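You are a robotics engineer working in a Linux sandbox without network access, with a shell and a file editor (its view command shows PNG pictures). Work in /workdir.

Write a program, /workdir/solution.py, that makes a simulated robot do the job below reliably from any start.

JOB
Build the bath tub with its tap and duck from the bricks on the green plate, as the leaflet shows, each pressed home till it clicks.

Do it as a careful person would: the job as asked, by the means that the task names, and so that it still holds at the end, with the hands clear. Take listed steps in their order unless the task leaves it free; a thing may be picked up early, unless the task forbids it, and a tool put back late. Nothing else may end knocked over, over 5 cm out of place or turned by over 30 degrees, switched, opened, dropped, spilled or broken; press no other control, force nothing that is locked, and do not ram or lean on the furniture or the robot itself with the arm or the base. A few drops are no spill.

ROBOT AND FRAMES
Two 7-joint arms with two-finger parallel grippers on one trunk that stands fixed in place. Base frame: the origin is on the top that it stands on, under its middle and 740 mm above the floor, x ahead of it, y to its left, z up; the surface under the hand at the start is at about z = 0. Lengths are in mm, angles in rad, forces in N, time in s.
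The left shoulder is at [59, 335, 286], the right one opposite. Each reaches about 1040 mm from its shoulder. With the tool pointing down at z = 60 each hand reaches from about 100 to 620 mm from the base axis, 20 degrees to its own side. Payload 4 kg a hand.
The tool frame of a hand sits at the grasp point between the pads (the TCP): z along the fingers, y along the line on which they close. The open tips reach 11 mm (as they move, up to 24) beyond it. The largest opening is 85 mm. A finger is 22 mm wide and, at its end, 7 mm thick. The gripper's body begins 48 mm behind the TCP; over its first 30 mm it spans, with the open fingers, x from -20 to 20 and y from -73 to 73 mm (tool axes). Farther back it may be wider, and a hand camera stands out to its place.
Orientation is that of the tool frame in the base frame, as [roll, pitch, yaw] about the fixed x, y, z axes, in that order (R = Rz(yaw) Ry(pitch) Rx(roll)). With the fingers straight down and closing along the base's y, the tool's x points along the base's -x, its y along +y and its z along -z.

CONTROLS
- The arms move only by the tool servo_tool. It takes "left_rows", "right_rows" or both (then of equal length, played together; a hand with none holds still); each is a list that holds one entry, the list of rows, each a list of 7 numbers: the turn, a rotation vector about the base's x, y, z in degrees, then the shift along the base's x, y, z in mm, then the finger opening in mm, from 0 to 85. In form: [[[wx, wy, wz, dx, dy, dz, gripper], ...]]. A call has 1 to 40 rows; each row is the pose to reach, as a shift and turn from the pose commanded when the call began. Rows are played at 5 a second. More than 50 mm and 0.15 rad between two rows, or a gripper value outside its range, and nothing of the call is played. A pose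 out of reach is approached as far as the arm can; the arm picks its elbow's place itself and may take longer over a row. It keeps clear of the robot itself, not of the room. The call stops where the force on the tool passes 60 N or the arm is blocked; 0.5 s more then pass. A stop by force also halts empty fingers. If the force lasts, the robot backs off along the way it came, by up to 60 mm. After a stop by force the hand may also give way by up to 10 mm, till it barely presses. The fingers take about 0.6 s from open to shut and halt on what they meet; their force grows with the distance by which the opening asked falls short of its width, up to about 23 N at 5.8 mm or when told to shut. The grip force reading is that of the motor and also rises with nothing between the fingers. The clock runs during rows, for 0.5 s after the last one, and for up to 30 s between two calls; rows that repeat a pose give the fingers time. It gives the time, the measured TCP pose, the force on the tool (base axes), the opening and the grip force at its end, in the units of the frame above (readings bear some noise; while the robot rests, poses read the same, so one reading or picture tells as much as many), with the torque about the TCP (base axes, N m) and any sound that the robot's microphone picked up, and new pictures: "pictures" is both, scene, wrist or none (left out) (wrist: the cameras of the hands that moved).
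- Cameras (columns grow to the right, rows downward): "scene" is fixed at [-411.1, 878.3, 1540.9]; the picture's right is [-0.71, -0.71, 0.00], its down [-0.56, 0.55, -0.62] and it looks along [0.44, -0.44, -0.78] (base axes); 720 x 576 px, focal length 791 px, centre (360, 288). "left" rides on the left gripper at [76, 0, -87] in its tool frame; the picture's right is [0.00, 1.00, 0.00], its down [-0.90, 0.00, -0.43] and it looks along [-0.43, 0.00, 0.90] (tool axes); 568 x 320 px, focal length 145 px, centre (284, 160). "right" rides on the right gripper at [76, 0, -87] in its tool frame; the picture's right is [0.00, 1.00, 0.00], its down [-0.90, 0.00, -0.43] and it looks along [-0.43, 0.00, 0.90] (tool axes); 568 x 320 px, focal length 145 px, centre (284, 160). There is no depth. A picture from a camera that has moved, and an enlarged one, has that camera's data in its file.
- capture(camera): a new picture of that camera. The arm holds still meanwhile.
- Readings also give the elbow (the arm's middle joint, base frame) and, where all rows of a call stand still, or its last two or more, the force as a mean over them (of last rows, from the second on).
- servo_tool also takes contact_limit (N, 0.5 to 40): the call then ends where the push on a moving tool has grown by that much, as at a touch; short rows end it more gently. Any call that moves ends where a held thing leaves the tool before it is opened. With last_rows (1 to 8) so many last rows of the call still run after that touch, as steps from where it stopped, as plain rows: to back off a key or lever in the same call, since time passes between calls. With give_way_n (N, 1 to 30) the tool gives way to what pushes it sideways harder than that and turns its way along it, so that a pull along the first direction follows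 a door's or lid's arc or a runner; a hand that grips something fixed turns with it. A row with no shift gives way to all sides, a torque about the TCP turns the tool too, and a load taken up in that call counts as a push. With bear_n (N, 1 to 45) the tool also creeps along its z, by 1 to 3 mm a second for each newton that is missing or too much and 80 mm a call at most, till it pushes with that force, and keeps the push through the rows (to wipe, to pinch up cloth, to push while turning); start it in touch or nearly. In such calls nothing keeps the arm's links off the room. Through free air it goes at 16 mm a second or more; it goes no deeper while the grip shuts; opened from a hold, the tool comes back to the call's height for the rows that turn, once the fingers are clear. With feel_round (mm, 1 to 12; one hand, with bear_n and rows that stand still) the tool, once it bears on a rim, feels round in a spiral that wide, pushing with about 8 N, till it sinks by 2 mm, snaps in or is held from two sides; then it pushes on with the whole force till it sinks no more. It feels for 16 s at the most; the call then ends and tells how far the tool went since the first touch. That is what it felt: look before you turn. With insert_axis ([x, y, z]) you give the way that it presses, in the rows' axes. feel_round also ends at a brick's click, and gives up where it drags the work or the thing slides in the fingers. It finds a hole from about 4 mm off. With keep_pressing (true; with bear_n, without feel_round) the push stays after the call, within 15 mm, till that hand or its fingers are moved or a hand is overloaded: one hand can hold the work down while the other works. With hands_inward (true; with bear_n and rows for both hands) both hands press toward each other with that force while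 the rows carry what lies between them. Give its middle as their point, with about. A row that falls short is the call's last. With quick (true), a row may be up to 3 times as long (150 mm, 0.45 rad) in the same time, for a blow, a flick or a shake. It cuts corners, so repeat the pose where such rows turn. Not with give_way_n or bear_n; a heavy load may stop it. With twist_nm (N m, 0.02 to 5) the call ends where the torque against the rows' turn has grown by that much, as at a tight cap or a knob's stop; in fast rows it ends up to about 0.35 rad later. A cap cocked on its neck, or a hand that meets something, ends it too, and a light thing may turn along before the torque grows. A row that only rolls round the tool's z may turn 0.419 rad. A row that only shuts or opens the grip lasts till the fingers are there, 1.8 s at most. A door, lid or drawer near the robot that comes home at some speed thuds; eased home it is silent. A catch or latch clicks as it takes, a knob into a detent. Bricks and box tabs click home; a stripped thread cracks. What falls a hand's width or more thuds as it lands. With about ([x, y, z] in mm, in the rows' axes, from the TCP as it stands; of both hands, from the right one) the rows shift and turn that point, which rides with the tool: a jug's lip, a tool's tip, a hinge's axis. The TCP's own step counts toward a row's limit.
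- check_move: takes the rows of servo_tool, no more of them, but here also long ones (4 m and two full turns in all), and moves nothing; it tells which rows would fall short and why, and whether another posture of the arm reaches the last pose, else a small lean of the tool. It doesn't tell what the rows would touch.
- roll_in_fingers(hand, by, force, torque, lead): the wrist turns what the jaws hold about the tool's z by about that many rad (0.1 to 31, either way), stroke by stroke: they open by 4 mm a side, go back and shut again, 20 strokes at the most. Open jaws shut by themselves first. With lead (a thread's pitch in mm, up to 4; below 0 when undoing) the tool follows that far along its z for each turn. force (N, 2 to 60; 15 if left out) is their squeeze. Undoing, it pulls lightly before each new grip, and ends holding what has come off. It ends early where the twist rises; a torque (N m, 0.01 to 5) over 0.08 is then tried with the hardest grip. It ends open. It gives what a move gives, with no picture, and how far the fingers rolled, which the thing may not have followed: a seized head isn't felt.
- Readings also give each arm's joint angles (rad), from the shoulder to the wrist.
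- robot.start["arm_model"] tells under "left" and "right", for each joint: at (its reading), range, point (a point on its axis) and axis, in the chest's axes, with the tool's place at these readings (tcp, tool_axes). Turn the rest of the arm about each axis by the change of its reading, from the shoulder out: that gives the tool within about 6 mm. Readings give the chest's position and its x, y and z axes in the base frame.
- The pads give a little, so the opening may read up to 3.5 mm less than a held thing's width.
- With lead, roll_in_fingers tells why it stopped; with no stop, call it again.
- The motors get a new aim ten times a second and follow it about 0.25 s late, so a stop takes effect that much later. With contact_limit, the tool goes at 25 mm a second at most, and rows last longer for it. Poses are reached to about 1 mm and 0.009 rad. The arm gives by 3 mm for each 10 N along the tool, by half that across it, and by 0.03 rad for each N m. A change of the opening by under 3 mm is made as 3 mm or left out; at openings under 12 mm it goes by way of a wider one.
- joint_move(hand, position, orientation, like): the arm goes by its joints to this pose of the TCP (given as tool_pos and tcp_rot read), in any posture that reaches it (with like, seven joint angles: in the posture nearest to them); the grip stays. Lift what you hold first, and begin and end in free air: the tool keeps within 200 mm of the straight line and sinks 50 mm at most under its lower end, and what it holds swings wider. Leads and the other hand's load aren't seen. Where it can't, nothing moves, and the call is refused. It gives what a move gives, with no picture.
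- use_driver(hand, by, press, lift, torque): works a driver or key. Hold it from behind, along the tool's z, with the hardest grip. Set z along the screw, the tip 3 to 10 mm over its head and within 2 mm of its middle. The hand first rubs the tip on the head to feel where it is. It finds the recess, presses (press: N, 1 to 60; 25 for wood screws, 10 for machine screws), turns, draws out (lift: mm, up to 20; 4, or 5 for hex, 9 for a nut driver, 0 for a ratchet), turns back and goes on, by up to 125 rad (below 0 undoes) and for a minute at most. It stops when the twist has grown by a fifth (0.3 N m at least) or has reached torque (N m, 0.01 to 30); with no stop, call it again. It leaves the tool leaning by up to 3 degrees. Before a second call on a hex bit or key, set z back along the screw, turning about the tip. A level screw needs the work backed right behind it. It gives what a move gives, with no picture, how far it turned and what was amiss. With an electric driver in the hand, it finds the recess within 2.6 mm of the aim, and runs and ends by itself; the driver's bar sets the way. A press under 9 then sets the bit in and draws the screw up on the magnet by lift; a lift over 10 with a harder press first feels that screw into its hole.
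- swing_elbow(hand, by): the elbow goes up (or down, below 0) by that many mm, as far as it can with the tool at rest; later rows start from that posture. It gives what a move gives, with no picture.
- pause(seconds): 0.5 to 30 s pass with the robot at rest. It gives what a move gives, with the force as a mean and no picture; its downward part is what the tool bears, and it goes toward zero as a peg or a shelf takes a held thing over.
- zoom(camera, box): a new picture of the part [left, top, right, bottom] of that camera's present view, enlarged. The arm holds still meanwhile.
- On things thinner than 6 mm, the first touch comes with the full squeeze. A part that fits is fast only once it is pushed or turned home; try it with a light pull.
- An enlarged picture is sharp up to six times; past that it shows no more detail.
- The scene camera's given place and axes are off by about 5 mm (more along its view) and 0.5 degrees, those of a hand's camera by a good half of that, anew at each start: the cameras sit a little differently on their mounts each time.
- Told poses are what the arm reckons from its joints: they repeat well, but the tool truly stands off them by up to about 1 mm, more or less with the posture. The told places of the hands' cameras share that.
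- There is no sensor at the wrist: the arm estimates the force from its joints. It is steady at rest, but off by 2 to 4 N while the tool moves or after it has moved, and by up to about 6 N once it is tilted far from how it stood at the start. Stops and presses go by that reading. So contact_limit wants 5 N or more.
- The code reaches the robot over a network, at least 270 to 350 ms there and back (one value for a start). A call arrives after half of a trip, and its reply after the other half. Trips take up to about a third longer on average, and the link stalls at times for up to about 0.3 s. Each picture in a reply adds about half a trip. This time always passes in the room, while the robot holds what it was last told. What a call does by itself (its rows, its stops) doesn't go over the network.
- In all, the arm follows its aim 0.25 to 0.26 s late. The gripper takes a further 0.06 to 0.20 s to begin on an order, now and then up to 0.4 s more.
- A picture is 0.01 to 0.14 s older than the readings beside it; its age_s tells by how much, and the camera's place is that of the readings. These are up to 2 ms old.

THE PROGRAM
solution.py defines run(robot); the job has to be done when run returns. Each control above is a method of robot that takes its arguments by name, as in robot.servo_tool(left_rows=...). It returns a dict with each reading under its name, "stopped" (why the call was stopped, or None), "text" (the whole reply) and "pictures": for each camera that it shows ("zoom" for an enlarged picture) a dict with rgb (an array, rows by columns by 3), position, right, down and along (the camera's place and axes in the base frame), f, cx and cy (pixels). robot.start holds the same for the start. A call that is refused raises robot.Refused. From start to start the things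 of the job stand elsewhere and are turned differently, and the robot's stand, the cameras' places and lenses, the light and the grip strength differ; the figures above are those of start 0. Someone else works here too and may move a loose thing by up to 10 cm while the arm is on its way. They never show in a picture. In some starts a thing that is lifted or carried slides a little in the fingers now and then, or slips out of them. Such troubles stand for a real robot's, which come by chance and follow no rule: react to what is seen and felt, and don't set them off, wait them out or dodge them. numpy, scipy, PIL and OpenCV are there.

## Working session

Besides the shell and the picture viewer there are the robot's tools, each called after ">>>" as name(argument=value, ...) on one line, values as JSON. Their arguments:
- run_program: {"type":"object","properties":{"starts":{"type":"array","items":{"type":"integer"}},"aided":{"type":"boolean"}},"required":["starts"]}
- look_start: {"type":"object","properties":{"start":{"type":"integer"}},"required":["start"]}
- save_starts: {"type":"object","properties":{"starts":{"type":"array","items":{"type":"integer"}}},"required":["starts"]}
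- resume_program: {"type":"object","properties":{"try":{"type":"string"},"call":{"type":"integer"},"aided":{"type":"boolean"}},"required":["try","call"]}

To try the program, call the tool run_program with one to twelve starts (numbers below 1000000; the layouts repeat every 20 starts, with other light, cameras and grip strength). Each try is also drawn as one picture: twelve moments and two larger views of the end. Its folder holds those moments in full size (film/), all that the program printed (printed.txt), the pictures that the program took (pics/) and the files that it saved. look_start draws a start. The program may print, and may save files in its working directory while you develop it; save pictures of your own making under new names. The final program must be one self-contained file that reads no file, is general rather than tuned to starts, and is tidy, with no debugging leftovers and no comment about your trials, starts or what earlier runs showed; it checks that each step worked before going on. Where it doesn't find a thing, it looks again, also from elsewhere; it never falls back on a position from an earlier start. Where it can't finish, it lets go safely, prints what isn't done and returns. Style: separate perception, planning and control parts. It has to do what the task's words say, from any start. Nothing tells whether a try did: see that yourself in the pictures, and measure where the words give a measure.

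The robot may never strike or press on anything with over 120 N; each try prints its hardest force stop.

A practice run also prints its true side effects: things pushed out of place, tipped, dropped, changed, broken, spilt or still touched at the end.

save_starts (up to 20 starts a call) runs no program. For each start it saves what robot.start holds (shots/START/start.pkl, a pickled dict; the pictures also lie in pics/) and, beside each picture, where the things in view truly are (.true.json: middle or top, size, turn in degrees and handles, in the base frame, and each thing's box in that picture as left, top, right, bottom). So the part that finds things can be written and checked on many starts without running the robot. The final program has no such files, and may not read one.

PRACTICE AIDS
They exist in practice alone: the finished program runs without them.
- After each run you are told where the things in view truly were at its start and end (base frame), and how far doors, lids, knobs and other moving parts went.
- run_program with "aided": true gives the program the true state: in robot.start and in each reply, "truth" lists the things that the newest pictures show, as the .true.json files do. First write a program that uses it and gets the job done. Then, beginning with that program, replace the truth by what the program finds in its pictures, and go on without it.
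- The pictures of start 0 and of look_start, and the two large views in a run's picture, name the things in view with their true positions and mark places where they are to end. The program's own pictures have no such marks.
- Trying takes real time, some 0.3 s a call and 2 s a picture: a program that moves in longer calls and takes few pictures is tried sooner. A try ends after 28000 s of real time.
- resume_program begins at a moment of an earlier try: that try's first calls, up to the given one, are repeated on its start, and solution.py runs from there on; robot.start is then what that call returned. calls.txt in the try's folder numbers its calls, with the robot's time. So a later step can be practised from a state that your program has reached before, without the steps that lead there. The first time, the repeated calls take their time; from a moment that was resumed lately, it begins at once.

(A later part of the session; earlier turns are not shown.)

>>> run_program(starts=[500,501,502,503,504,505,506,507,508,509,510,511])

```text
start 500: the program ran to its end; ended at 780 s after 445 calls; force stops 0; side effects: none; picture: runs/025_start500/film.png
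truly, at the start (base frame, mm): green base plate middle [343.0, 77.0, 11.0], turned 111.0 degrees; pink round brick middle [352.0, 457.0, 12.0], turned -102.0 degrees; pink round brick middle [281.0, -112.0, 18.0], turned 137.0 degrees; white two-by-eight brick middle [415.0, -252.0, 18.0], turned 127.0 degrees; white two-by-four brick middle [319.0, 245.0, 18.0], turned 92.0 degrees; white two-by-two brick middle [429.0, 218.0, 18.0], turned 70.0 degrees; white two-by-four brick middle [318.0, -328.0, 18.0], turned -5.0 degrees; light blue two-by-four building plate middle [318.0, -186.0, 11.0], turned 91.0 degrees; light blue two-by-four building plate middle [484.0, 364.0, 11.0], turned -73.0 degrees; grey round brick middle [186.0, 173.0, 12.0], turned 88.0 degrees; grey round brick middle [262.0, -246.0, 18.0], turned 30.0 degrees; grey two-by-three building plate middle [236.0, 314.0, 11.0], turned 92.0 degrees; yellow two-by-three brick middle [409.0, 322.0, 18.0], turned 128.0 degrees; orange two-by-three building plate middle [202.0, -199.0, 8.0], turned 112.0 degrees; yellow two-by-two brick middle [185.0, 239.0, 12.0], turned 12.0 degrees; brick tub leaflet middle [626.0, 305.0, 133.0], turned -91.0 degrees
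truly, at the end (base frame, mm): green base plate middle [338.0, 79.0, 11.0], turned 112.0 degrees; pink round brick middle [320.0, 123.0, 24.0], turned -158.0 degrees; pink round brick middle [356.0, 34.0, 24.0], turned 112.0 degrees; white two-by-eight brick middle [338.0, 79.0, 43.0], turned -68.0 degrees; white two-by-four brick middle [356.0, 34.0, 63.0], turned 112.0 degrees; white two-by-two brick middle [338.0, 79.0, 63.0], turned 112.0 degrees; white two-by-four brick middle [320.0, 123.0, 63.0], turned 112.0 degrees; light blue two-by-four building plate middle [344.0, 64.0, 75.0], turned 112.0 degrees; light blue two-by-four building plate middle [320.0, 123.0, 75.0], turned 112.0 degrees; grey round brick middle [362.0, 19.0, 82.0], turned 112.0 degrees; grey round brick middle [362.0, 19.0, 101.0], turned 22.0 degrees; grey two-by-three building plate middle [359.0, 27.0, 114.0], turned 112.0 degrees; yellow two-by-three brick middle [323.0, 116.0, 88.0], turned 112.0 degrees; orange two-by-three building plate middle [329.0, 101.0, 101.0], turned 112.0 degrees; yellow two-by-two brick middle [326.0, 109.0, 114.0], turned 22.0 degrees
The bath tub is built.

start 501: the program ran to its end; ended at 966 s after 534 calls; force stops 0; side effects: none; picture: runs/025_start501/film.png
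truly, at the start (base frame, mm): green base plate middle [409.0, 97.0, 11.0], turned 169.0 degrees; pink round brick middle [293.0, 528.0, 12.0], turned 93.0 degrees; pink round brick middle [183.0, -185.0, 12.0], turned 1.0 degrees; white two-by-eight brick middle [439.0, -136.0, 18.0], turned 3.0 degrees; white two-by-four brick middle [338.0, 251.0, 18.0], turned 38.0 degrees; white two-by-two brick middle [309.0, 327.0, 18.0], turned -9.0 degrees; white two-by-four brick middle [328.0, -274.0, 16.0], turned -31.0 degrees; light blue two-by-four building plate middle [321.0, -42.0, 11.0], turned 88.0 degrees; light blue two-by-four building plate middle [475.0, 465.0, 11.0], turned -116.0 degrees; grey round brick middle [218.0, 348.0, 16.0], turned -176.0 degrees; grey round brick middle [229.0, -237.0, 18.0], turned 98.0 degrees; grey two-by-three building plate middle [172.0, 437.0, 5.0], turned -11.0 degrees; yellow two-by-three brick middle [372.0, 480.0, 15.0], turned -71.0 degrees; orange two-by-three building plate middle [239.0, -127.0, 11.0], turned -10.0 degrees; yellow two-by-two brick middle [258.0, 136.0, 18.0], turned -99.0 degrees; brick tub leaflet middle [630.0, 431.0, 133.0], turned -89.0 degrees
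truly, at the end (base frame, mm): green base plate middle [404.0, 99.0, 11.0], turned 168.0 degrees; pink round brick middle [451.0, 89.0, 24.0], turned -12.0 degrees; pink round brick middle [357.0, 109.0, 24.0], turned -12.0 degrees; white two-by-eight brick middle [404.0, 99.0, 43.0], turned -12.0 degrees; white two-by-four brick middle [357.0, 109.0, 63.0], turned -12.0 degrees; white two-by-two brick middle [404.0, 99.0, 63.0], turned -12.0 degrees; white two-by-four brick middle [451.0, 89.0, 63.0], turned -12.0 degrees; light blue two-by-four building plate middle [388.0, 102.0, 75.0], turned 168.0 degrees; light blue two-by-four building plate middle [451.0, 89.0, 75.0], turned 168.0 degrees; grey round brick middle [341.0, 112.0, 101.0], turned -102.0 degrees; grey round brick middle [341.0, 112.0, 82.0], turned 78.0 degrees; grey two-by-three building plate middle [349.0, 110.0, 114.0], turned -12.0 degrees; yellow two-by-three brick middle [443.0, 91.0, 88.0], turned 168.0 degrees; orange two-by-three building plate middle [427.0, 94.0, 101.0], turned -11.0 degrees; yellow two-by-two brick middle [435.0, 93.0, 114.0], turned 169.0 degrees
The bath tub is built.

start 502: the program ran to its end; ended at 1007 s after 583 calls; force stops 0; side effects: none; picture: runs/025_start502/film.png
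truly, at the start (base frame, mm): green base plate middle [402.0, 40.0, 11.0], turned 163.0 degrees; pink round brick middle [411.0, 426.0, 12.0], turned 24.0 degrees; pink round brick middle [327.0, -159.0, 18.0], turned 141.0 degrees; white two-by-eight brick middle [406.0, -195.0, 18.0], turned 112.0 degrees; white two-by-four brick middle [433.0, 185.0, 18.0], turned 101.0 degrees; white two-by-two brick middle [344.0, 165.0, 18.0], turned 122.0 degrees; white two-by-four brick middle [334.0, -426.0, 12.0], turned -8.0 degrees; light blue two-by-four building plate middle [180.0, -105.0, 5.0], turned -167.0 degrees; light blue two-by-four building plate middle [460.0, 308.0, 11.0], turned 92.0 degrees; grey round brick middle [119.0, 190.0, 12.0], turned -105.0 degrees; grey round brick middle [231.0, -308.0, 16.0], turned 88.0 degrees; grey two-by-three building plate middle [169.0, 277.0, 5.0], turned 41.0 degrees; yellow two-by-three brick middle [316.0, 417.0, 12.0], turned -136.0 degrees; orange two-by-three building plate middle [276.0, -240.0, 11.0], turned -97.0 degrees; yellow two-by-two brick middle [242.0, 123.0, 18.0], turned -97.0 degrees; purple t-shirt middle [626.0, -272.0, 31.0], its own corners (two of the hem, then the upper outer ends) [[594.0, -283.0, 9.0], [620.0, -290.0, 1.0], [684.0, -358.0, 1.0], [599.0, -172.0, 2.0]], the middle of its top edge [670.0, -255.0, 2.0], 21% lying open
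truly, at the end (base frame, mm): green base plate middle [396.0, 40.0, 11.0], turned 164.0 degrees; pink round brick middle [349.0, 53.0, 24.0], turned -16.0 degrees; pink round brick middle [442.0, 27.0, 24.0], turned 164.0 degrees; white two-by-eight brick middle [396.0, 40.0, 43.0], turned 164.0 degrees; white two-by-four brick middle [350.0, 53.0, 63.0], turned 164.0 degrees; white two-by-two brick middle [396.0, 40.0, 63.0], turned 164.0 degrees; white two-by-four brick middle [442.0, 27.0, 63.0], turned -16.0 degrees; light blue two-by-four building plate middle [380.0, 44.0, 75.0], turned 164.0 degrees; light blue two-by-four building plate middle [442.0, 27.0, 75.0], turned -16.0 degrees; grey round brick middle [334.0, 57.0, 82.0], turned -106.0 degrees; grey round brick middle [334.0, 57.0, 101.0], turned 74.0 degrees; grey two-by-three building plate middle [342.0, 55.0, 114.0], turned -16.0 degrees; yellow two-by-three brick middle [434.0, 29.0, 88.0], turned 164.0 degrees; orange two-by-three building plate middle [419.0, 34.0, 101.0], turned -16.0 degrees; yellow two-by-two brick middle [427.0, 31.0, 114.0], turned -106.0 degrees
The bath tub is built.

start 503: the program ran to its end; ended at 910 s after 556 calls; force stops 0; side effects: none; picture: runs/025_start503/film.png
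truly, at the start (base frame, mm): green base plate middle [323.0, 24.0, 11.0], turned -91.0 degrees; pink round brick middle [352.0, 414.0, 12.0], turned -123.0 degrees; pink round brick middle [272.0, -157.0, 18.0], turned 97.0 degrees; white two-by-eight brick middle [428.0, -248.0, 18.0], turned -129.0 degrees; white two-by-four brick middle [317.0, 234.0, 18.0], turned 92.0 degrees; white two-by-two brick middle [344.0, 151.0, 18.0], turned -84.0 degrees; white two-by-four brick middle [336.0, -357.0, 18.0], turned 75.0 degrees; light blue two-by-four building plate middle [184.0, -170.0, 5.0], turned 96.0 degrees; light blue two-by-four building plate middle [450.0, 309.0, 11.0], turned 91.0 degrees; grey round brick middle [236.0, 94.0, 18.0], turned 138.0 degrees; grey round brick middle [328.0, -257.0, 18.0], turned -168.0 degrees; grey two-by-three building plate middle [203.0, 270.0, 9.0], turned -46.0 degrees; yellow two-by-three brick middle [303.0, 335.0, 18.0], turned 62.0 degrees; orange two-by-three building plate middle [214.0, -250.0, 9.0], turned -80.0 degrees; yellow two-by-two brick middle [185.0, 174.0, 12.0], turned -152.0 degrees; purple t-shirt middle [626.0, -272.0, 31.0], its own corners (two of the hem, then the upper outer ends) [[594.0, -283.0, 9.0], [620.0, -290.0, 1.0], [684.0, -358.0, 1.0], [599.0, -172.0, 2.0]], the middle of its top edge [670.0, -255.0, 2.0], 21% lying open
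truly, at the end (base frame, mm): green base plate middle [320.0, 21.0, 11.0], turned -91.0 degrees; pink round brick middle [319.0, -27.0, 24.0], turned 179.0 degrees; white two-by-eight brick middle [320.0, 21.0, 43.0], turned -91.0 degrees; white two-by-four brick middle [321.0, 69.0, 63.0], turned 89.0 degrees; white two-by-four brick middle [319.0, -27.0, 63.0], turned 89.0 degrees; light blue two-by-four building plate middle [319.0, -27.0, 75.0], turned 89.0 degrees; light blue two-by-four building plate middle [320.0, 37.0, 75.0], turned -91.0 degrees; grey round brick middle [321.0, 85.0, 101.0], turned 89.0 degrees; grey round brick middle [321.0, 85.0, 82.0], turned 179.0 degrees; grey two-by-three building plate middle [321.0, 77.0, 114.0], turned 89.0 degrees; yellow two-by-three brick middle [319.0, -19.0, 88.0], turned 89.0 degrees; orange two-by-three building plate middle [319.0, -3.0, 101.0], turned -91.0 degrees; yellow two-by-two brick middle [319.0, -11.0, 114.0], turned -91.0 degrees
The bath tub is built.

start 504: the program ran to its end; ended at 906 s after 487 calls; force stops 0; side effects: none; picture: runs/025_start504/film.png
truly, at the start (base frame, mm): green base plate middle [339.0, 52.0, 11.0], turned -41.0 degrees; pink round brick middle [280.0, 424.0, 12.0], turned 75.0 degrees; pink round brick middle [216.0, -176.0, 15.0], turned -167.0 degrees; white two-by-eight brick middle [460.0, -234.0, 18.0], turned -93.0 degrees; white two-by-four brick middle [326.0, 205.0, 18.0], turned 173.0 degrees; white two-by-two brick middle [416.0, 234.0, 18.0], turned 44.0 degrees; white two-by-four brick middle [217.0, -408.0, 12.0], turned 143.0 degrees; light blue two-by-four building plate middle [358.0, -144.0, 11.0], turned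 -173.0 degrees; light blue two-by-four building plate middle [488.0, 316.0, 11.0], turned -95.0 degrees; grey round brick middle [257.0, 242.0, 18.0], turned 92.0 degrees; grey round brick middle [331.0, -397.0, 12.0], turned -124.0 degrees; grey two-by-three building plate middle [179.0, 330.0, 5.0], turned 4.0 degrees; yellow two-by-three brick middle [278.0, 332.0, 18.0], turned -6.0 degrees; orange two-by-three building plate middle [259.0, -284.0, 11.0], turned 4.0 degrees; yellow two-by-two brick middle [186.0, 107.0, 12.0], turned 89.0 degrees; play board middle [360.0, 0.0, 3.0], turned -90.0 degrees
truly, at the end (base frame, mm): green base plate middle [334.0, 50.0, 11.0], turned -40.0 degrees; pink round brick middle [297.0, 81.0, 24.0], turned 140.0 degrees; pink round brick middle [370.0, 19.0, 24.0], turned -130.0 degrees; white two-by-eight brick middle [334.0, 50.0, 43.0], turned -40.0 degrees; white two-by-four brick middle [371.0, 19.0, 63.0], turned 140.0 degrees; white two-by-two brick middle [334.0, 50.0, 63.0], turned -40.0 degrees; white two-by-four brick middle [297.0, 81.0, 63.0], turned 140.0 degrees; light blue two-by-four building plate middle [346.0, 40.0, 75.0], turned 140.0 degrees; light blue two-by-four building plate middle [297.0, 81.0, 75.0], turned -40.0 degrees; grey round brick middle [383.0, 9.0, 82.0], turned -40.0 degrees; grey round brick middle [383.0, 9.0, 101.0], turned -130.0 degrees; grey two-by-three building plate middle [377.0, 14.0, 114.0], turned -40.0 degrees; yellow two-by-three brick middle [303.0, 76.0, 88.0], turned 140.0 degrees; orange two-by-three building plate middle [316.0, 66.0, 101.0], turned -40.0 degrees; yellow two-by-two brick middle [310.0, 71.0, 114.0], turned 50.0 degrees
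The bath tub is built.

start 505: the program ran to its end; ended at 779 s after 427 calls; force stops 0; side effects: none; picture: runs/025_start505/film.png
truly, at the start (base frame, mm): green base plate middle [372.0, 132.0, 11.0], turned -165.0 degrees; pink round brick middle [319.0, 552.0, 12.0], turned -82.0 degrees; pink round brick middle [201.0, -25.0, 12.0], turned -103.0 degrees; white two-by-eight brick middle [418.0, -116.0, 18.0], turned -156.0 degrees; white two-by-four brick middle [439.0, 335.0, 18.0], turned 85.0 degrees; white two-by-two brick middle [385.0, 259.0, 18.0], turned 2.0 degrees; white two-by-four brick middle [273.0, -329.0, 12.0], turned -135.0 degrees; light blue two-by-four building plate middle [189.0, -85.0, 5.0], turned -16.0 degrees; light blue two-by-four building plate middle [449.0, 424.0, 11.0], turned -161.0 degrees; grey round brick middle [272.0, 265.0, 18.0], turned -89.0 degrees; grey round brick middle [264.0, -204.0, 18.0], turned 79.0 degrees; grey two-by-three building plate middle [172.0, 424.0, 5.0], turned 8.0 degrees; yellow two-by-three brick middle [364.0, 408.0, 18.0], turned -153.0 degrees; orange two-by-three building plate middle [269.0, -156.0, 11.0], turned 2.0 degrees; yellow two-by-two brick middle [185.0, 260.0, 12.0], turned -70.0 degrees; brick tub leaflet middle [618.0, 433.0, 133.0], turned -90.0 degrees
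truly, at the end (base frame, mm): green base plate middle [368.0, 137.0, 11.0], turned -163.0 degrees; pink round brick middle [414.0, 150.0, 24.0], turned -73.0 degrees; pink round brick middle [323.0, 123.0, 24.0], turned -163.0 degrees; white two-by-eight brick middle [369.0, 137.0, 43.0], turned -163.0 degrees; white two-by-four brick middle [323.0, 123.0, 63.0], turned 17.0 degrees; white two-by-two brick middle [368.0, 137.0, 63.0], turned 17.0 degrees; white two-by-four brick middle [415.0, 150.0, 63.0], turned 17.0 degrees; light blue two-by-four building plate middle [353.0, 132.0, 76.0], turned 17.0 degrees; light blue two-by-four building plate middle [414.0, 150.0, 75.0], turned -163.0 degrees; grey round brick middle [307.0, 119.0, 101.0], turned -73.0 degrees; grey round brick middle [307.0, 118.0, 82.0], turned -163.0 degrees; grey two-by-three building plate middle [315.0, 121.0, 114.0], turned 17.0 degrees; yellow two-by-three brick middle [407.0, 148.0, 88.0], turned -163.0 degrees; orange two-by-three building plate middle [391.0, 144.0, 101.0], turned 17.0 degrees; yellow two-by-two brick middle [399.0, 146.0, 114.0], turned -73.0 degrees
The bath tub is built.

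start 506: the program ran to its end; ended at 828 s after 490 calls; force stops 0; side effects: none; picture: runs/025_start506/film.png
truly, at the start (base frame, mm): green base plate middle [406.0, -16.0, 11.0], turned -32.0 degrees; pink round brick middle [292.0, 303.0, 18.0], turned 4.0 degrees; pink round brick middle [198.0, -131.0, 12.0], turned -171.0 degrees; white two-by-eight brick middle [430.0, -278.0, 18.0], turned 165.0 degrees; white two-by-four brick middle [373.0, 161.0, 18.0], turned -107.0 degrees; white two-by-two brick middle [437.0, 199.0, 18.0], turned 74.0 degrees; white two-by-four brick middle [319.0, -280.0, 18.0], turned 87.0 degrees; light blue two-by-four building plate middle [318.0, -186.0, 11.0], turned 91.0 degrees; light blue two-by-four building plate middle [450.0, 309.0, 11.0], turned 91.0 degrees; grey round brick middle [241.0, 137.0, 18.0], turned 134.0 degrees; grey round brick middle [303.0, -367.0, 15.0], turned -21.0 degrees; grey two-by-three building plate middle [158.0, 315.0, 5.0], turned 136.0 degrees; yellow two-by-three brick middle [370.0, 380.0, 15.0], turned -122.0 degrees; orange two-by-three building plate middle [220.0, -285.0, 10.0], turned 33.0 degrees; yellow two-by-two brick middle [200.0, 36.0, 12.0], turned 11.0 degrees; brick tub leaflet middle [622.0, 324.0, 133.0], turned -91.0 degrees
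truly, at the end (base frame, mm): green base plate middle [404.0, -14.0, 11.0], turned -31.0 degrees; pink round brick middle [445.0, -39.0, 24.0], turned 59.0 degrees; pink round brick middle [362.0, 11.0, 24.0], turned 149.0 degrees; white two-by-eight brick middle [404.0, -14.0, 43.0], turned 149.0 degrees; white two-by-four brick middle [362.0, 11.0, 63.0], turned -31.0 degrees; white two-by-two brick middle [404.0, -14.0, 63.0], turned 59.0 degrees; white two-by-four brick middle [445.0, -39.0, 63.0], turned 149.0 degrees; light blue two-by-four building plate middle [390.0, -6.0, 76.0], turned 149.0 degrees; light blue two-by-four building plate middle [445.0, -39.0, 75.0], turned 149.0 degrees; grey round brick middle [349.0, 19.0, 101.0], turned 149.0 degrees; grey round brick middle [349.0, 19.0, 82.0], turned -31.0 degrees; grey two-by-three building plate middle [356.0, 15.0, 114.0], turned 149.0 degrees; yellow two-by-three brick middle [438.0, -35.0, 88.0], turned 149.0 degrees; orange two-by-three building plate middle [424.0, -26.0, 101.0], turned -31.0 degrees; yellow two-by-two brick middle [431.0, -31.0, 114.0], turned 59.0 degrees
The bath tub is built.

start 507: the program ran to its end; ended at 1000 s after 542 calls; force stops 0; side effects: none; picture: runs/025_start507/film.png
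truly, at the start (base frame, mm): green base plate middle [396.0, 74.0, 11.0], turned 60.0 degrees; pink round brick middle [361.0, 337.0, 18.0], turned -95.0 degrees; pink round brick middle [195.0, -101.0, 12.0], turned -125.0 degrees; white two-by-eight brick middle [429.0, -207.0, 18.0], turned 61.0 degrees; white two-by-four brick middle [319.0, 245.0, 18.0], turned 92.0 degrees; white two-by-two brick middle [378.0, 218.0, 18.0], turned 156.0 degrees; white two-by-four brick middle [330.0, -348.0, 18.0], turned -180.0 degrees; light blue two-by-four building plate middle [184.0, -314.0, 5.0], turned -107.0 degrees; light blue two-by-four building plate middle [477.0, 338.0, 11.0], turned 9.0 degrees; grey round brick middle [215.0, 102.0, 15.0], turned -7.0 degrees; grey round brick middle [320.0, -280.0, 18.0], turned 23.0 degrees; yellow two-by-three brick middle [413.0, 434.0, 12.0], turned -116.0 degrees; orange two-by-three building plate middle [351.0, -418.0, 5.0], turned -78.0 degrees; yellow two-by-two brick middle [212.0, 161.0, 15.0], turned -81.0 degrees; brick tub leaflet middle [620.0, 310.0, 133.0], turned -90.0 degrees; play board middle [360.0, 0.0, 3.0], turned -90.0 degrees
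truly, at the end (base frame, mm): green base plate middle [393.0, 77.0, 11.0], turned 61.0 degrees; pink round brick middle [417.0, 119.0, 24.0], turned -29.0 degrees; pink round brick middle [370.0, 35.0, 24.0], turned -119.0 degrees; white two-by-eight brick middle [393.0, 77.0, 43.0], turned 61.0 degrees; white two-by-four brick middle [370.0, 35.0, 63.0], turned 61.0 degrees; white two-by-two brick middle [393.0, 77.0, 63.0], turned 151.0 degrees; white two-by-four brick middle [417.0, 119.0, 63.0], turned 61.0 degrees; light blue two-by-four building plate middle [385.0, 63.0, 75.0], turned -119.0 degrees; light blue two-by-four building plate middle [417.0, 119.0, 75.0], turned 61.0 degrees; grey round brick middle [362.0, 21.0, 82.0], turned -29.0 degrees; grey round brick middle [362.0, 21.0, 101.0], turned -29.0 degrees; grey two-by-three building plate middle [366.0, 28.0, 114.0], turned 61.0 degrees; yellow two-by-three brick middle [413.0, 112.0, 88.0], turned 61.0 degrees; orange two-by-three building plate middle [405.0, 98.0, 101.0], turned -119.0 degrees; yellow two-by-two brick middle [409.0, 105.0, 114.0], turned -29.0 degrees
The bath tub is built.

start 508: the program ran to its end; ended at 982 s after 588 calls; force stops 0; side effects: none; picture: runs/025_start508/film.png
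truly, at the start (base frame, mm): green base plate middle [367.0, -10.0, 11.0], turned 136.0 degrees; pink round brick middle [299.0, 447.0, 12.0], turned -177.0 degrees; pink round brick middle [252.0, -184.0, 18.0], turned -10.0 degrees; white two-by-eight brick middle [388.0, -313.0, 18.0], turned 85.0 degrees; white two-by-four brick middle [372.0, 250.0, 18.0], turned -179.0 degrees; white two-by-two brick middle [369.0, 149.0, 18.0], turned 30.0 degrees; white two-by-four brick middle [246.0, -245.0, 18.0], turned 26.0 degrees; light blue two-by-four building plate middle [318.0, -186.0, 11.0], turned 91.0 degrees; light blue two-by-four building plate middle [450.0, 309.0, 11.0], turned 91.0 degrees; grey round brick middle [203.0, -59.0, 12.0], turned -123.0 degrees; grey round brick middle [297.0, -361.0, 16.0], turned -147.0 degrees; grey two-by-three building plate middle [161.0, 288.0, 5.0], turned 38.0 degrees; yellow two-by-three brick middle [405.0, 422.0, 12.0], turned -9.0 degrees; orange two-by-three building plate middle [211.0, -364.0, 9.0], turned 178.0 degrees; yellow two-by-two brick middle [212.0, 123.0, 15.0], turned 120.0 degrees; purple t-shirt middle [626.0, -272.0, 31.0], its own corners (two of the hem, then the upper outer ends) [[594.0, -283.0, 9.0], [620.0, -290.0, 1.0], [684.0, -358.0, 1.0], [599.0, -172.0, 2.0]], the middle of its top edge [670.0, -255.0, 2.0], 21% lying open
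truly, at the end (base frame, mm): green base plate middle [368.0, 0.0, 11.0], turned 136.0 degrees; pink round brick middle [402.0, -33.0, 24.0], turned -134.0 degrees; pink round brick middle [334.0, 34.0, 24.0], turned -44.0 degrees; white two-by-eight brick middle [368.0, 0.0, 43.0], turned 136.0 degrees; white two-by-four brick middle [334.0, 34.0, 63.0], turned 136.0 degrees; white two-by-two brick middle [368.0, 0.0, 63.0], turned 46.0 degrees; white two-by-four brick middle [402.0, -33.0, 63.0], turned 136.0 degrees; light blue two-by-four building plate middle [357.0, 11.0, 75.0], turned 136.0 degrees; light blue two-by-four building plate middle [403.0, -33.0, 75.0], turned 136.0 degrees; grey round brick middle [322.0, 45.0, 82.0], turned -134.0 degrees; grey round brick middle [322.0, 45.0, 101.0], turned -44.0 degrees; grey two-by-three building plate middle [328.0, 39.0, 114.0], turned 136.0 degrees; yellow two-by-three brick middle [397.0, -28.0, 88.0], turned -44.0 degrees; orange two-by-three building plate middle [386.0, -16.0, 101.0], turned 136.0 degrees; yellow two-by-two brick middle [391.0, -22.0, 114.0], turned 136.0 degrees
The bath tub is built.

start 509: the program ran to its end; ended at 895 s after 510 calls; force stops 0; side effects: none; picture: runs/025_start509/film.png
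truly, at the start (base frame, mm): green base plate middle [244.0, 30.0, 11.0], turned -27.0 degrees; pink round brick middle [379.0, 500.0, 12.0], turned -136.0 degrees; pink round brick middle [199.0, -131.0, 18.0], turned 24.0 degrees; white two-by-eight brick middle [403.0, -151.0, 18.0], turned 106.0 degrees; white two-by-four brick middle [367.0, 220.0, 18.0], turned -71.0 degrees; white two-by-two brick middle [305.0, 274.0, 18.0], turned -132.0 degrees; white two-by-four brick middle [293.0, -282.0, 18.0], turned 159.0 degrees; light blue two-by-four building plate middle [301.0, -109.0, 11.0], turned -146.0 degrees; light blue two-by-four building plate middle [430.0, 368.0, 11.0], turned -114.0 degrees; grey round brick middle [200.0, 273.0, 18.0], turned 5.0 degrees; grey round brick middle [157.0, -243.0, 12.0], turned 104.0 degrees; grey two-by-three building plate middle [160.0, 376.0, 9.0], turned 111.0 degrees; yellow two-by-three brick middle [274.0, 441.0, 12.0], turned 101.0 degrees; orange two-by-three building plate middle [165.0, -348.0, 5.0], turned -146.0 degrees; purple t-shirt middle [576.0, -222.0, 31.0], its own corners (two of the hem, then the upper outer ends) [[544.0, -233.0, 9.0], [570.0, -240.0, 1.0], [634.0, -308.0, 1.0], [549.0, -122.0, 2.0]], the middle of its top edge [620.0, -205.0, 2.0], 21% lying open; brick tub leaflet middle [576.0, 409.0, 133.0], turned -90.0 degrees
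truly, at the end (base frame, mm): green base plate middle [241.0, 28.0, 11.0], turned -27.0 degrees; pink round brick middle [284.0, 6.0, 24.0], turned 153.0 degrees; pink round brick middle [198.0, 49.0, 24.0], turned -27.0 degrees; white two-by-eight brick middle [241.0, 28.0, 43.0], turned 154.0 degrees; white two-by-four brick middle [198.0, 49.0, 63.0], turned -26.0 degrees; white two-by-two brick middle [241.0, 28.0, 63.0], turned 154.0 degrees; white two-by-four brick middle [284.0, 7.0, 63.0], turned 154.0 degrees; light blue two-by-four building plate middle [256.0, 21.0, 75.0], turned 153.0 degrees; light blue two-by-four building plate middle [198.0, 49.0, 75.0], turned -26.0 degrees; grey round brick middle [299.0, -1.0, 82.0], turned -117.0 degrees; grey round brick middle [299.0, -1.0, 101.0], turned 64.0 degrees; grey two-by-three building plate middle [292.0, 3.0, 114.0], turned 154.0 degrees; yellow two-by-three brick middle [205.0, 46.0, 88.0], turned 153.0 degrees; orange two-by-three building plate middle [220.0, 39.0, 101.0], turned 154.0 degrees; yellow two-by-two brick middle [213.0, 42.0, 114.0], turned -26.0 degrees; brick tub leaflet middle [576.0, 409.0, 133.0], turned -90.0 degrees
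The bath tub is built.

start 510: the program ran to its end; ended at 898 s after 504 calls; force stops 0; side effects: none; picture: runs/025_start510/film.png
truly, at the start (base frame, mm): green base plate middle [376.0, 6.0, 11.0], turned 10.0 degrees; pink round brick middle [351.0, 390.0, 12.0], turned 76.0 degrees; pink round brick middle [249.0, -136.0, 18.0], turned 166.0 degrees; white two-by-eight brick middle [472.0, -209.0, 18.0], turned -86.0 degrees; white two-by-four brick middle [376.0, 155.0, 18.0], turned 99.0 degrees; white two-by-two brick middle [302.0, 157.0, 18.0], turned -74.0 degrees; white two-by-four brick middle [348.0, -350.0, 18.0], turned -121.0 degrees; light blue two-by-four building plate middle [257.0, -190.0, 11.0], turned -168.0 degrees; light blue two-by-four building plate middle [469.0, 319.0, 11.0], turned -102.0 degrees; grey round brick middle [206.0, 36.0, 12.0], turned 78.0 degrees; grey round brick middle [237.0, -421.0, 12.0], turned 1.0 degrees; grey two-by-three building plate middle [160.0, 348.0, 5.0], turned 80.0 degrees; yellow two-by-three brick middle [382.0, 316.0, 18.0], turned 91.0 degrees; orange two-by-three building plate middle [257.0, -256.0, 11.0], turned 138.0 degrees; yellow two-by-two brick middle [251.0, 138.0, 18.0], turned 1.0 degrees; purple t-shirt middle [626.0, -272.0, 31.0], its own corners (two of the hem, then the upper outer ends) [[594.0, -283.0, 9.0], [620.0, -290.0, 1.0], [684.0, -358.0, 1.0], [599.0, -172.0, 2.0]], the middle of its top edge [670.0, -255.0, 2.0], 21% lying open
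truly, at the end (base frame, mm): green base plate middle [371.0, 5.0, 11.0], turned 10.0 degrees; pink round brick middle [418.0, 13.0, 24.0], turned 100.0 degrees; pink round brick middle [323.0, -3.0, 24.0], turned 100.0 degrees; white two-by-eight brick middle [371.0, 5.0, 43.0], turned -170.0 degrees; white two-by-four brick middle [323.0, -3.0, 63.0], turned 10.0 degrees; white two-by-two brick middle [371.0, 5.0, 63.0], turned -80.0 degrees; white two-by-four brick middle [418.0, 13.0, 63.0], turned -170.0 degrees; light blue two-by-four building plate middle [355.0, 2.0, 75.0], turned 10.0 degrees; light blue two-by-four building plate middle [418.0, 13.0, 75.0], turned -170.0 degrees; grey round brick middle [308.0, -6.0, 82.0], turned 100.0 degrees; grey round brick middle [308.0, -6.0, 101.0], turned -80.0 degrees; grey two-by-three building plate middle [316.0, -5.0, 114.0], turned 10.0 degrees; yellow two-by-three brick middle [410.0, 11.0, 88.0], turned 10.0 degrees; orange two-by-three building plate middle [395.0, 9.0, 101.0], turned -170.0 degrees; yellow two-by-two brick middle [403.0, 10.0, 114.0], turned 10.0 degrees
The bath tub is built.

start 511: the program ran to its end; ended at 839 s after 460 calls; force stops 0; side effects: none; picture: runs/025_start511/film.png
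truly, at the start (base frame, mm): green base plate middle [332.0, 2.0, 11.0], turned 31.0 degrees; pink round brick middle [322.0, 339.0, 18.0], turned 14.0 degrees; pink round brick middle [181.0, -128.0, 12.0], turned 77.0 degrees; white two-by-eight brick middle [397.0, -197.0, 18.0], turned 86.0 degrees; white two-by-four brick middle [340.0, 177.0, 18.0], turned -75.0 degrees; white two-by-two brick middle [400.0, 154.0, 18.0], turned 89.0 degrees; white two-by-four brick middle [252.0, -218.0, 18.0], turned -105.0 degrees; light blue two-by-four building plate middle [292.0, -128.0, 11.0], turned 1.0 degrees; light blue two-by-four building plate middle [459.0, 333.0, 11.0], turned 121.0 degrees; grey round brick middle [186.0, -38.0, 12.0], turned -66.0 degrees; grey round brick middle [312.0, -264.0, 18.0], turned -88.0 degrees; grey two-by-three building plate middle [242.0, 299.0, 11.0], turned -129.0 degrees; yellow two-by-three brick middle [403.0, 405.0, 12.0], turned 11.0 degrees; orange two-by-three building plate middle [358.0, -356.0, 11.0], turned 7.0 degrees; yellow two-by-two brick middle [211.0, 135.0, 15.0], turned -68.0 degrees; purple t-shirt middle [626.0, -272.0, 31.0], its own corners (two of the hem, then the upper outer ends) [[594.0, -283.0, 9.0], [620.0, -290.0, 1.0], [684.0, -358.0, 1.0], [599.0, -172.0, 2.0]], the middle of its top edge [670.0, -255.0, 2.0], 21% lying open
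truly, at the end (base frame, mm): green base plate middle [326.0, 9.0, 11.0], turned 31.0 degrees; pink round brick middle [285.0, -15.0, 24.0], turned -59.0 degrees; pink round brick middle [368.0, 34.0, 24.0], turned 31.0 degrees; white two-by-eight brick middle [327.0, 9.0, 43.0], turned -149.0 degrees; white two-by-four brick middle [285.0, -15.0, 63.0], turned -149.0 degrees; white two-by-two brick middle [327.0, 9.0, 63.0], turned 121.0 degrees; white two-by-four brick middle [368.0, 34.0, 63.0], turned 31.0 degrees; light blue two-by-four building plate middle [285.0, -15.0, 75.0], turned 31.0 degrees; light blue two-by-four building plate middle [340.0, 17.0, 75.0], turned -149.0 degrees; grey round brick middle [382.0, 42.0, 82.0], turned -59.0 degrees; grey round brick middle [382.0, 42.0, 101.0], turned -149.0 degrees; grey two-by-three building plate middle [375.0, 38.0, 114.0], turned -149.0 degrees; yellow two-by-three brick middle [292.0, -11.0, 88.0], turned 31.0 degrees; orange two-by-three building plate middle [306.0, -3.0, 101.0], turned 31.0 degrees; yellow two-by-two brick middle [299.0, -7.0, 114.0], turned -59.0 degrees
The bath tub is built.
```

```bash
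cd /workdir; python dev/sum.py 025 | cut -c1-700
```

```text
025_start500  m0.40 m0.36 V 0:LLssP!13 1:LLD 1:LLssP!12 2:RRssP!24 3:RRssP!18 4:RRssssP!9 5:LLssP!20 6:LLssP!21 7:RRD 7:RRsssP!25 8:RRssP!12 9:LLssPsF!14 10:RRssP!18 11:LLssP!15 12:LLssP!24 13:RRsssssP!15 END real 1472 cpu 35 t780
025_start501  m0.35 m0.53 V(grey 2x3 plate) V 0:LLssP!12 1:LLD 1:LLssP!11 2:LLssP!22 3:R <155: the white 2x4 brick is not where it was> V(grey 2x3 plate) V 3:LLssP!19 4:RRssssP!11 5:LLssP!15 6:LLssP!18 7:LLD 7:RRssPsF!28 8:LLsssP!13 9:LLD 9:RRssP!14 10:LLD 10:RRsssP!9 11:LLssP!14 12:LLssP!11 13:RRsssPsF!19 END real 1711 cpu 58 t966
025_start502  m0.26 m0.32 V 0:LLssP!12 1:LLssssP!11sFFF 2:LLssP!11F!41 3:LLsssP!16 4:LLssP!11 5:RRD 5:LLsssPsssssPssssP!16 6:LLssP!22 7:LL <334: the fingers did not get hold of the light blue 2x4 plate> V 7:LLssP!20 8:RRssPsF!9 9:LLD 9:LLssP!12 10:RRD 10:RRssP!14 11:LLD 11:RRsssP!18 12:LLssssP!17 13:RRssP!15 END real 1724 cpu 46 t1007
025_start503  m0.31 m0.51 V 0:LLssP!11 1:LLD 1:LLssP!11 2:RRssP!20 3:RRssP!16 4:RRsssP!9 5:RRD 5:RRssP!12 6:LLsssP!19 7:LLsssP!25 8:LLssPssssPssssssPsF <347: the grey round brick is not where it was put> V 8:RRRssP!22 9:RRssP!8 10:RRsssP!14 11:RRsssP!14 12:LLD 12:LLssP!11 13:RRssPsssssPsF!9 END real 1679 cpu 55 t910
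025_start504  m0.64 m0.36 V 0:LL <63: the pink round brick slipped out of the fingers> VF!21 1:LLD 1:RRssP!10 2:RRsssP!22 3:RRssP!18 4:LLsssP!25 5:RRD 5:LLssP!19 6:LLssP!19 7:RRD 7:RRssP!22 8:RRssP!16 9:RRD 9:LLssP!17 10:RRssP!11 11:RRssP!13 12:LLssPssssP!23 13:RRssP!23 END real 1508 cpu 41 t906
025_start505  m0.32 m0.34 V 0:LLssP!11 1:LLsssP!12 2:LLssP!23 3:LLsssP!17 4:LLssP!12 5:LLssP!20 6:LLsssP!2 7:LLssP!26 8:LLsssP!18 9:RRsssP!20 10:LLD 10:RRssP!27 11:LLD 11:RRssP!15 12:LLssP!9 13:RRssP!14 END real 1379 cpu 32 t778
025_start506  m0.47 m0.26 V 0:LLssP!11 1:RRsssP!17 2:RRsssP!18 3:RR <137: the fingers did not get hold of the white 2x4 brick> V 3:LLssP!22 4:LLssPsssssP!15 5:LLssP!16 6:LLssP!16 7:LLssPsF!19 8:RRsssP!18 9:RRssP!19 10:RRD 10:RRssPssssP!14 11:LLssP!13 12:LLssPsF!7 13:RRssP!21 END real 1589 cpu 40 t827
025_start507  m0.29 m0.30 V 0:LLssP!15 1:LLD 1:RRsssP!11 2:R <120: the white 2x8 brick is not where it was> V 2:RRssP!16 3:RRssP!20 4:RRssP!10 5:RRD 5:LLssP!15 6:LLD 6:LLssP!18 7:RRD 7:RRsssPsF!15 8:RRssP!17 9:LLssP!13 10:LLD 10:RRssP!10 11:LLssP!15 12:RRD 12:LLssP!9 13:RRssPssssPsF!6 END real 1766 cpu 47 t1000
025_start508  m0.26 m0.20 V 0:LLssP!12 1:LLD 1:RRssP!12 2:RRssssP!25 3:LLsssP!17 4:L <173: the white 2x2 brick is not where it was> V 4:LLsssPssssPssssPssssP!20 5:LLssP!20 6:LLssP!20 7:LLssPssssPssssPsssssPssssP!25 8:LLssP!19 9:RRsssP!18 10:RRD <448: the right arm did not get to its goal>D <449: the right arm did not get to its goal>D <450: the right arm did not get to its goal>D <451: the right arm did not get to its goal>D <452: the right arm did not get to its goal>D <453: the right arm did not get to its goal>D <454: the right arm did not get to its goal>D <455: the right arm did not get to its goal>D <456: the right arm did not get to its goal>D V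 10:RRssP!19 11:LLssP!22 12:RRD 12:LLssP
025_start509  m0.39 m0.25 V 0:LLssP!11 1:LLssD 1:LLssD 1:LLssP!10 2:LLssP!21 3:LLsssP!14 4:RRssP!12 5:RRssP!19 6:LLssP!25 7:LLD 7:RRssP!1 8:RRssssP!23 9:LLssP!16 10:LLD 10:RRssP!11 11:LLD 11:RRssP!18 12:LLD 12:LLssP!19 13:RRssPssssP!28 END real 1579 cpu 37 t895
025_start510  m0.31 m0.30 V 0:LLssP!10 1:LLD 1:RRsssP!16 2:RRssP!20 3:RRssP!14 4:RRssPsF!10 5:RRD 5:LL <222: the white 2x4 brick slipped out of the fingers> V 5:LLssP!19 6:LLssP!21 7:LLssP!22 8:RRssP!17 9:RRD 9:LLssP!10 10:RRD 10:RRsssP!12 11:LLD 11:RRssP!23 12:LLsssP!13 13:RRssP!24 END real 1535 cpu 45 t898
025_start511  m0.22 m0.75 V 0:LLsssP!14 1:LLD 1:LLssP!13 2:LLssP!23 3:LLssP!24 4:LLssP!14 5:? <183: no white 2x4 brick is to be had> V 5:RRssP!24 6:LLsssP!24 7:LLssssP!23 8:LLsssP!15 9:LLsssP!14 10:RRssP!13 11:LLssP!21 12:RRD 12:LLssssP!22F!13 13:RRsssP!8 END real 1500 cpu 46 t839
```

View /workdir/runs/025_start503/film.png

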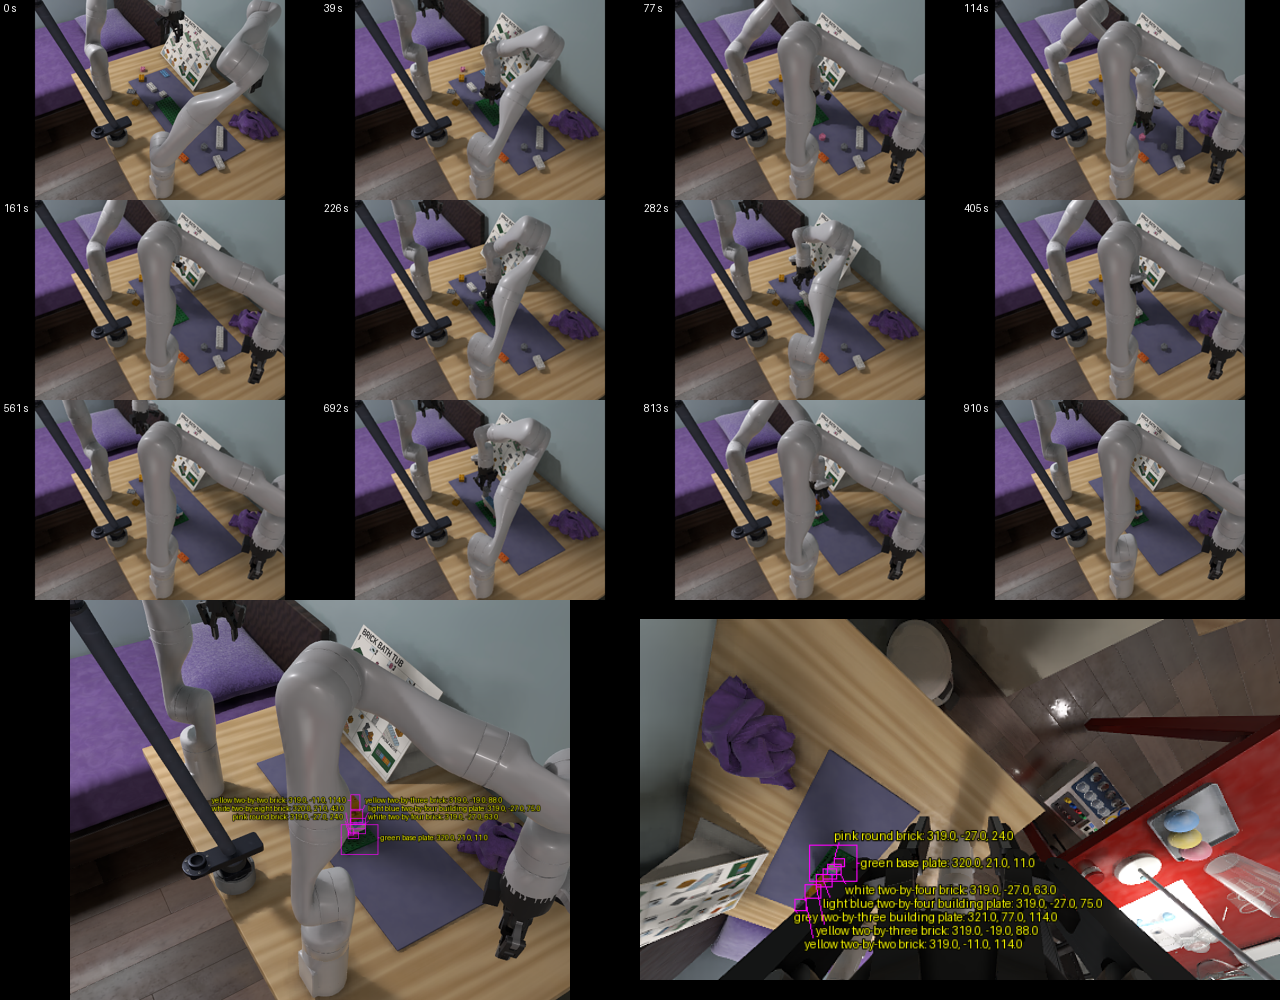

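```bash
cd /workdir; awk '/===== 10/{f=1} f' runs/025_start508/log.txt | cut -c1-260 | head -90
```

```text
[439 689s p200] ===== 10 grey 2x3 plate
[439 689s p200] approach
[439 689s p200] plan right grey 2x3 plate at [159.7, 288.2, 0.0] yaw-141.9 t0.0 s0.71  direct=False open46 tool [165.1, 292.4, 26.7] yaw38.1 t17.2
[440 694s p200]   . r 10r [-65.5, 97.3, -60.9] -> [253.8, 136.1, 108.0] yaw38.0 t17.5 F[-1.4 -0.3  3.4] o46.4 g0.2   
[441 696s p200]   . r 10r [-88.7, 156.3, -31.3] -> [164.8, 291.9, 77.1] yaw38.1 t17.1 F[ 0.2 -1.   0.4] o46.4 g0.0   
[443 696s p202] plan right grey 2x3 plate at [160.8, 287.1, -0.4] yaw-141.6 t0.0 s0.84  direct=False open46 tool [169.8, 294.2, 25.6] yaw38.4 t8.6
[443 696s p202] pick
[444 700s p202]   . r 3r [5.0, 2.3, -27.5] -> [169.6, 294.0, 49.6] yaw38.7 t8.7 F[-1.   0.  -1.4] o46.4 g0.1   
[445 702s p202]   . r 6r [0.2, 0.2, -24.0] -> [170.3, 294.2, 25.5] yaw38.2 t8.8 F[-0.2  0.3  1. ] o46.4 g0.1   
[446 703s p202]   . r 2r [0.0, 0.0, 0.0] -> [169.7, 294.3, 26.2] yaw38.1 t8.7 F[-0.6  0.   0.2] o31.7 g20.7   
[447 705s p202]   . r 4r [0.1, -0.1, 23.4] -> [170.0, 294.4, 49.2] yaw38.6 t8.6 F[-1.  -0.6 -0.6] o31.7 g20.9   
[447 705s p202] set_down
[447 705s p202] set down at [330.0, 220.0, 6.0] yaw-141.4 t0.0
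[448 709s p202]   . r 29r [168.9, -67.3, 32.7] -> [169.9, 294.2, 284.9] yaw38.6 t8.4 F[ 0.7  1.9 -0.8] o31.7 g21.2   [1.3, 1.1, -0.4, 0.1, 0.3, 2.1, -0.7]
[448 709s p202] SETBACK in set_down : the right arm did not get to its goal
[448 709s p202] take_stock
[448 709s p202] set_down
[448 709s p202] set down at [330.0, 220.0, 6.0] yaw-171.4 t0.0
[449 710s p202]   . r 12r [86.0, -158.1, 0.0] -> [170.0, 294.2, 288.1] yaw38.6 t8.2 F[ 1.8  1.9 -1.6] o31.7 g20.7   
[449 710s p202] SETBACK in set_down : the right arm did not get to its goal
[449 710s p202] take_stock
[449 710s p202] set_down
[449 710s p202] set down at [330.0, 220.0, 6.0] yaw-111.4 t0.0
[450 711s p202]   . r 12r [86.0, -158.1, 0.0] -> [169.3, 292.5, 289.9] yaw38.6 t8.2 F[ 1.8  1.1 -1.4] o31.7 g20.7   
[450 711s p202] SETBACK in set_down : the right arm did not get to its goal
[450 711s p202] take_stock
[450 711s p202] set_down
[450 711s p202] set down at [330.0, 220.0, 6.0] yaw158.6 t0.0
[451 712s p202]   . r 12r [86.7, -157.8, 0.0] -> [169.5, 293.1, 292.1] yaw38.6 t8.0 F[ 2.   1.5 -1.6] o31.7 g21.1   
[451 712s p202] SETBACK in set_down : the right arm did not get to its goal
[451 712s p202] take_stock
[451 712s p202] set_down
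[451 712s p202] set down at [330.0, 220.0, 6.0] yaw-81.4 t0.0
[452 714s p202]   . r 12r [86.5, -157.9, 0.0] -> [169.3, 291.8, 294.6] yaw38.6 t8.0 F[ 1.9  2.1 -1.3] o31.7 g20.5   
[452 714s p202] SETBACK in set_down : the right arm did not get to its goal
[452 714s p202] take_stock
[452 714s p202] set_down
[452 714s p202] set down at [330.0, 220.0, 6.0] yaw128.6 t0.0
[453 715s p202]   . r 11r [86.8, -157.7, 0.0] -> [169.3, 291.4, 297.5] yaw38.6 t7.9 F[ 2.1  2.  -1.5] o31.7 g20.9   
[453 715s p202] SETBACK in set_down : the right arm did not get to its goal
[453 715s p202] take_stock
[453 715s p202] set_down
[453 715s p202] set down at [330.0, 220.0, 6.0] yaw-51.4 t0.0
[454 716s p202]   . r 11r [86.9, -157.6, 0.0] -> [168.8, 290.3, 300.4] yaw38.5 t7.8 F[ 1.9  2.3 -1.6] o31.7 g20.4   
[454 716s p202] SETBACK in set_down : the right arm did not get to its goal
[454 716s p202] take_stock
[454 716s p202] set_down
[454 716s p202] set down at [330.0, 220.0, 6.0] yaw-21.5 t0.0
[455 718s p202]   . r 11r [87.4, -157.4, 0.0] -> [169.1, 289.3, 304.5] yaw38.6 t7.7 F[ 1.2  2.1 -0.8] o31.7 g20.6   
[455 718s p202] SETBACK in set_down : the right arm did not get to its goal
[455 718s p202] take_stock
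[455 718s p202] set_down
[455 718s p202] set down at [330.0, 220.0, 6.0] yaw8.6 t0.0
[456 719s p202]   . r 11r [87.5, -157.3, 0.0] -> [168.3, 289.4, 307.7] yaw38.6 t7.7 F[ 1.7  2.  -0.2] o31.7 g20.9   
[456 719s p202] SETBACK in set_down : the right arm did not get to its goal
[456 719s p202] take_stock
[456 719s p202] set_down
[456 719s p202] set down at [310.0, 180.0, 6.0] yaw-141.4 t0.0
[457 724s p202]   . r 14r [150.6, -102.3, -225.8] -> [319.3, 186.4, 81.7] yaw38.5 t8.6 F[ 0.1  0.8 -1. ] o31.7 g20.9   [1.0, 0.9, -0.1, 1.1, -0.0, 1.2, -0.4]
[459 724s p204]   piece [0.12, 0.4, 0.55] r[-0.01, -0.05, -0.24] 0.79/0.49 n215
[460 728s p204]   . r 4r [-0.6, 1.1, -40.3] -> [318.7, 187.0, 40.9] yaw38.5 t8.6 F[1.  1.3 2.3] o31.7 g21.1   
[461 730s p204]   . r 11r [0.0, 0.5, -19.5] -> [318.5, 188.6, 31.7] yaw39.1 t8.4 F[1.5 0.9 1.2] o31.7 g20.9 stopped in row 9 (right hand): the force on the tool changed by as much as was asked; the commanded pose now lies on the row's line, as far along as the
[462 732s p204]   . r 2r [0.0, 0.0, 0.0] -> [319.2, 187.5, 31.6] yaw39.0 t8.4 F[1.1 1.2 0.8] o41.9 g0.1   
[463 734s p204]   . r 5r [0.0, -0.1, 50.0] -> [318.9, 187.7, 81.5] yaw39.0 t8.4 F[ 0.1 -0.1 -0.7] o41.9 g0.1   
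[464 739s p204]   . r 23r [-29.9, -457.7, 262.5] -> [288.5, -270.5, 344.0] yaw0.1 t0.2 F[2.7 1.6 0.7] o85.0 g0.1   [0.4, -0.2, 0.2, 1.9, 0.0, 1.4, -0.3]
[465 743s p204]   . l 14r [39.2, -290.7, 13.9] -> [288.8, 269.8, 343.9] yaw0.1 t0.2 F[-0.5 -1.   1.7] o85.0 g0.1   [-0.1, -0.2, -0.3, 1.9, -0.1, 1.4, -0.2]
[479 743s p218] SURVEY work [365.2, -7.1, 5.2] yaw-43.9 t0.3 board [[495.0, 360.0], [496.0, -361.0], [226.0, -361.0], [225.0, 360.0]] missing []
[479 743s p218]      - orange 2x3 plate [211.0, -364.3, 4.5] yaw177.5 t7.2 0.70
[479 743s p218]      - yellow 2x2 brick [213.3, 123.2, 4.3] yaw120.3 t10.3 0.70
[479 743s p218]      - yellow 2x3 brick [404.4, 422.5, 0.0] yaw-8.9 t0.0 0.78
[479 743s p218]      - grey 2x3 plate [309.2, 180.7, 6.0] yaw-140.6 t0.0 0.80
[479 743s p218] ===== 10 grey 2x3 plate
[479 743s p218] approach
[479 743s p218] plan right grey 2x3 plate at [309.2, 180.7, 6.0] yaw-140.6 t0.0 s0.80  direct=True open46 tool [315.4, 185.8, 30.5] yaw39.4 t0.0
[480 762s p218]   . l 14r [-39.0, 290.4, -13.9] -> [250.3, 560.2, 329.8] yaw48.7 t0.3 F[-0.8 -1.2  2. ] o85.0 g0.1   [-0.6, -0.0, 0.3, 1.8, 0.0, 1.4, 0.0]
[481 768s p218]   . r 23r [26.9, 456.3, -263.5] -> [315.7, 186.1, 80.6] yaw39.4 t0.1 F[-0.9  0.6  1.5] o46.1 g0.2   [1.1, 0.8, -0.1, 1.3, 0.1, 1.0, -0.5]
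[483 768s p220] plan right grey 2x3 plate at [309.6, 179.6, 5.2] yaw38.9 t0.0 s0.93  direct=True open46 tool [315.8, 184.6, 29.7] yaw38.9 t0.0
[483 768s p220] pick
[484 772s p220]   . r 3r [0.1, -1.5, -26.9] -> [315.7, 184.7, 53.2] yaw38.9 t0.4 F[0.5 0.7 1.9] o46.1 g0.2   
[485 774s p220]   . r 6r [0.1, -0.1, -23.5] -> [316.1, 184.5, 30.5] yaw38.8 t0.1 F[0.2 0.4 1.8] o46.1 g0.1   
[486 776s p220]   . r 2r [0.0, 0.0, 0.0] -> [316.1, 184.5, 30.4] yaw38.8 t0.1 F[0.2 0.3 1.7] o31.7 g21.0   
[487 777s p220]   . r 4r [-0.3, 0.1, 23.3] -> [315.7, 184.7, 54.0] yaw38.8 t0.0 F[-0.5  0.3 -1.6] o31.7 g20.4   
[487 777s p220] place
[488 782s p220]   . r 20r [3.8, -146.8, 102.4] -> [319.6, 37.9, 156.0] yaw136.1 t0.5 F[-0.3  0.3  0.4] o31.7 g20.7   [0.6, 0.6, -0.6, 1.7, 0.4, 1.0, 1.1]
[490 782s p222]   piece [0.4, -0.34, -0.41] r[-0.01, -0.0, -0.8] 0.79/0.63 n215
[490 782s p222]   work [364.2, -6.7, 6.0] yaw-43.9 t0.2 moved [-0.98, -0.43, 0.76] r[0.19, 0.21, 0.05] 0.84/0.71 n538
[490 782s p222]   sight: piece in target [0.94, 0.4, 22.54] r[-0.37, 0.02, -0.85] tips in piece [-8.4   0.23  1.71]
[491 786s p222]   . r 7r [-1.2, 0.2, -16.7] -> [318.4, 38.1, 138.6] yaw137.1 t0.0 F[-0.3 -1.2  2.9] o31.7 g20.9   
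[493 786s p224]   piece [0.03, 0.46, 0.84] r[-0.01, -0.01, -0.06] 0.79/0.55 n213
[493 786s p224]   work [364.1, -6.5, 6.1] yaw-43.9 t0.3 moved [-0.17, 0.11, 0.15] r[-0.15, 0.04, -0.05] 0.87/0.71 n500
```

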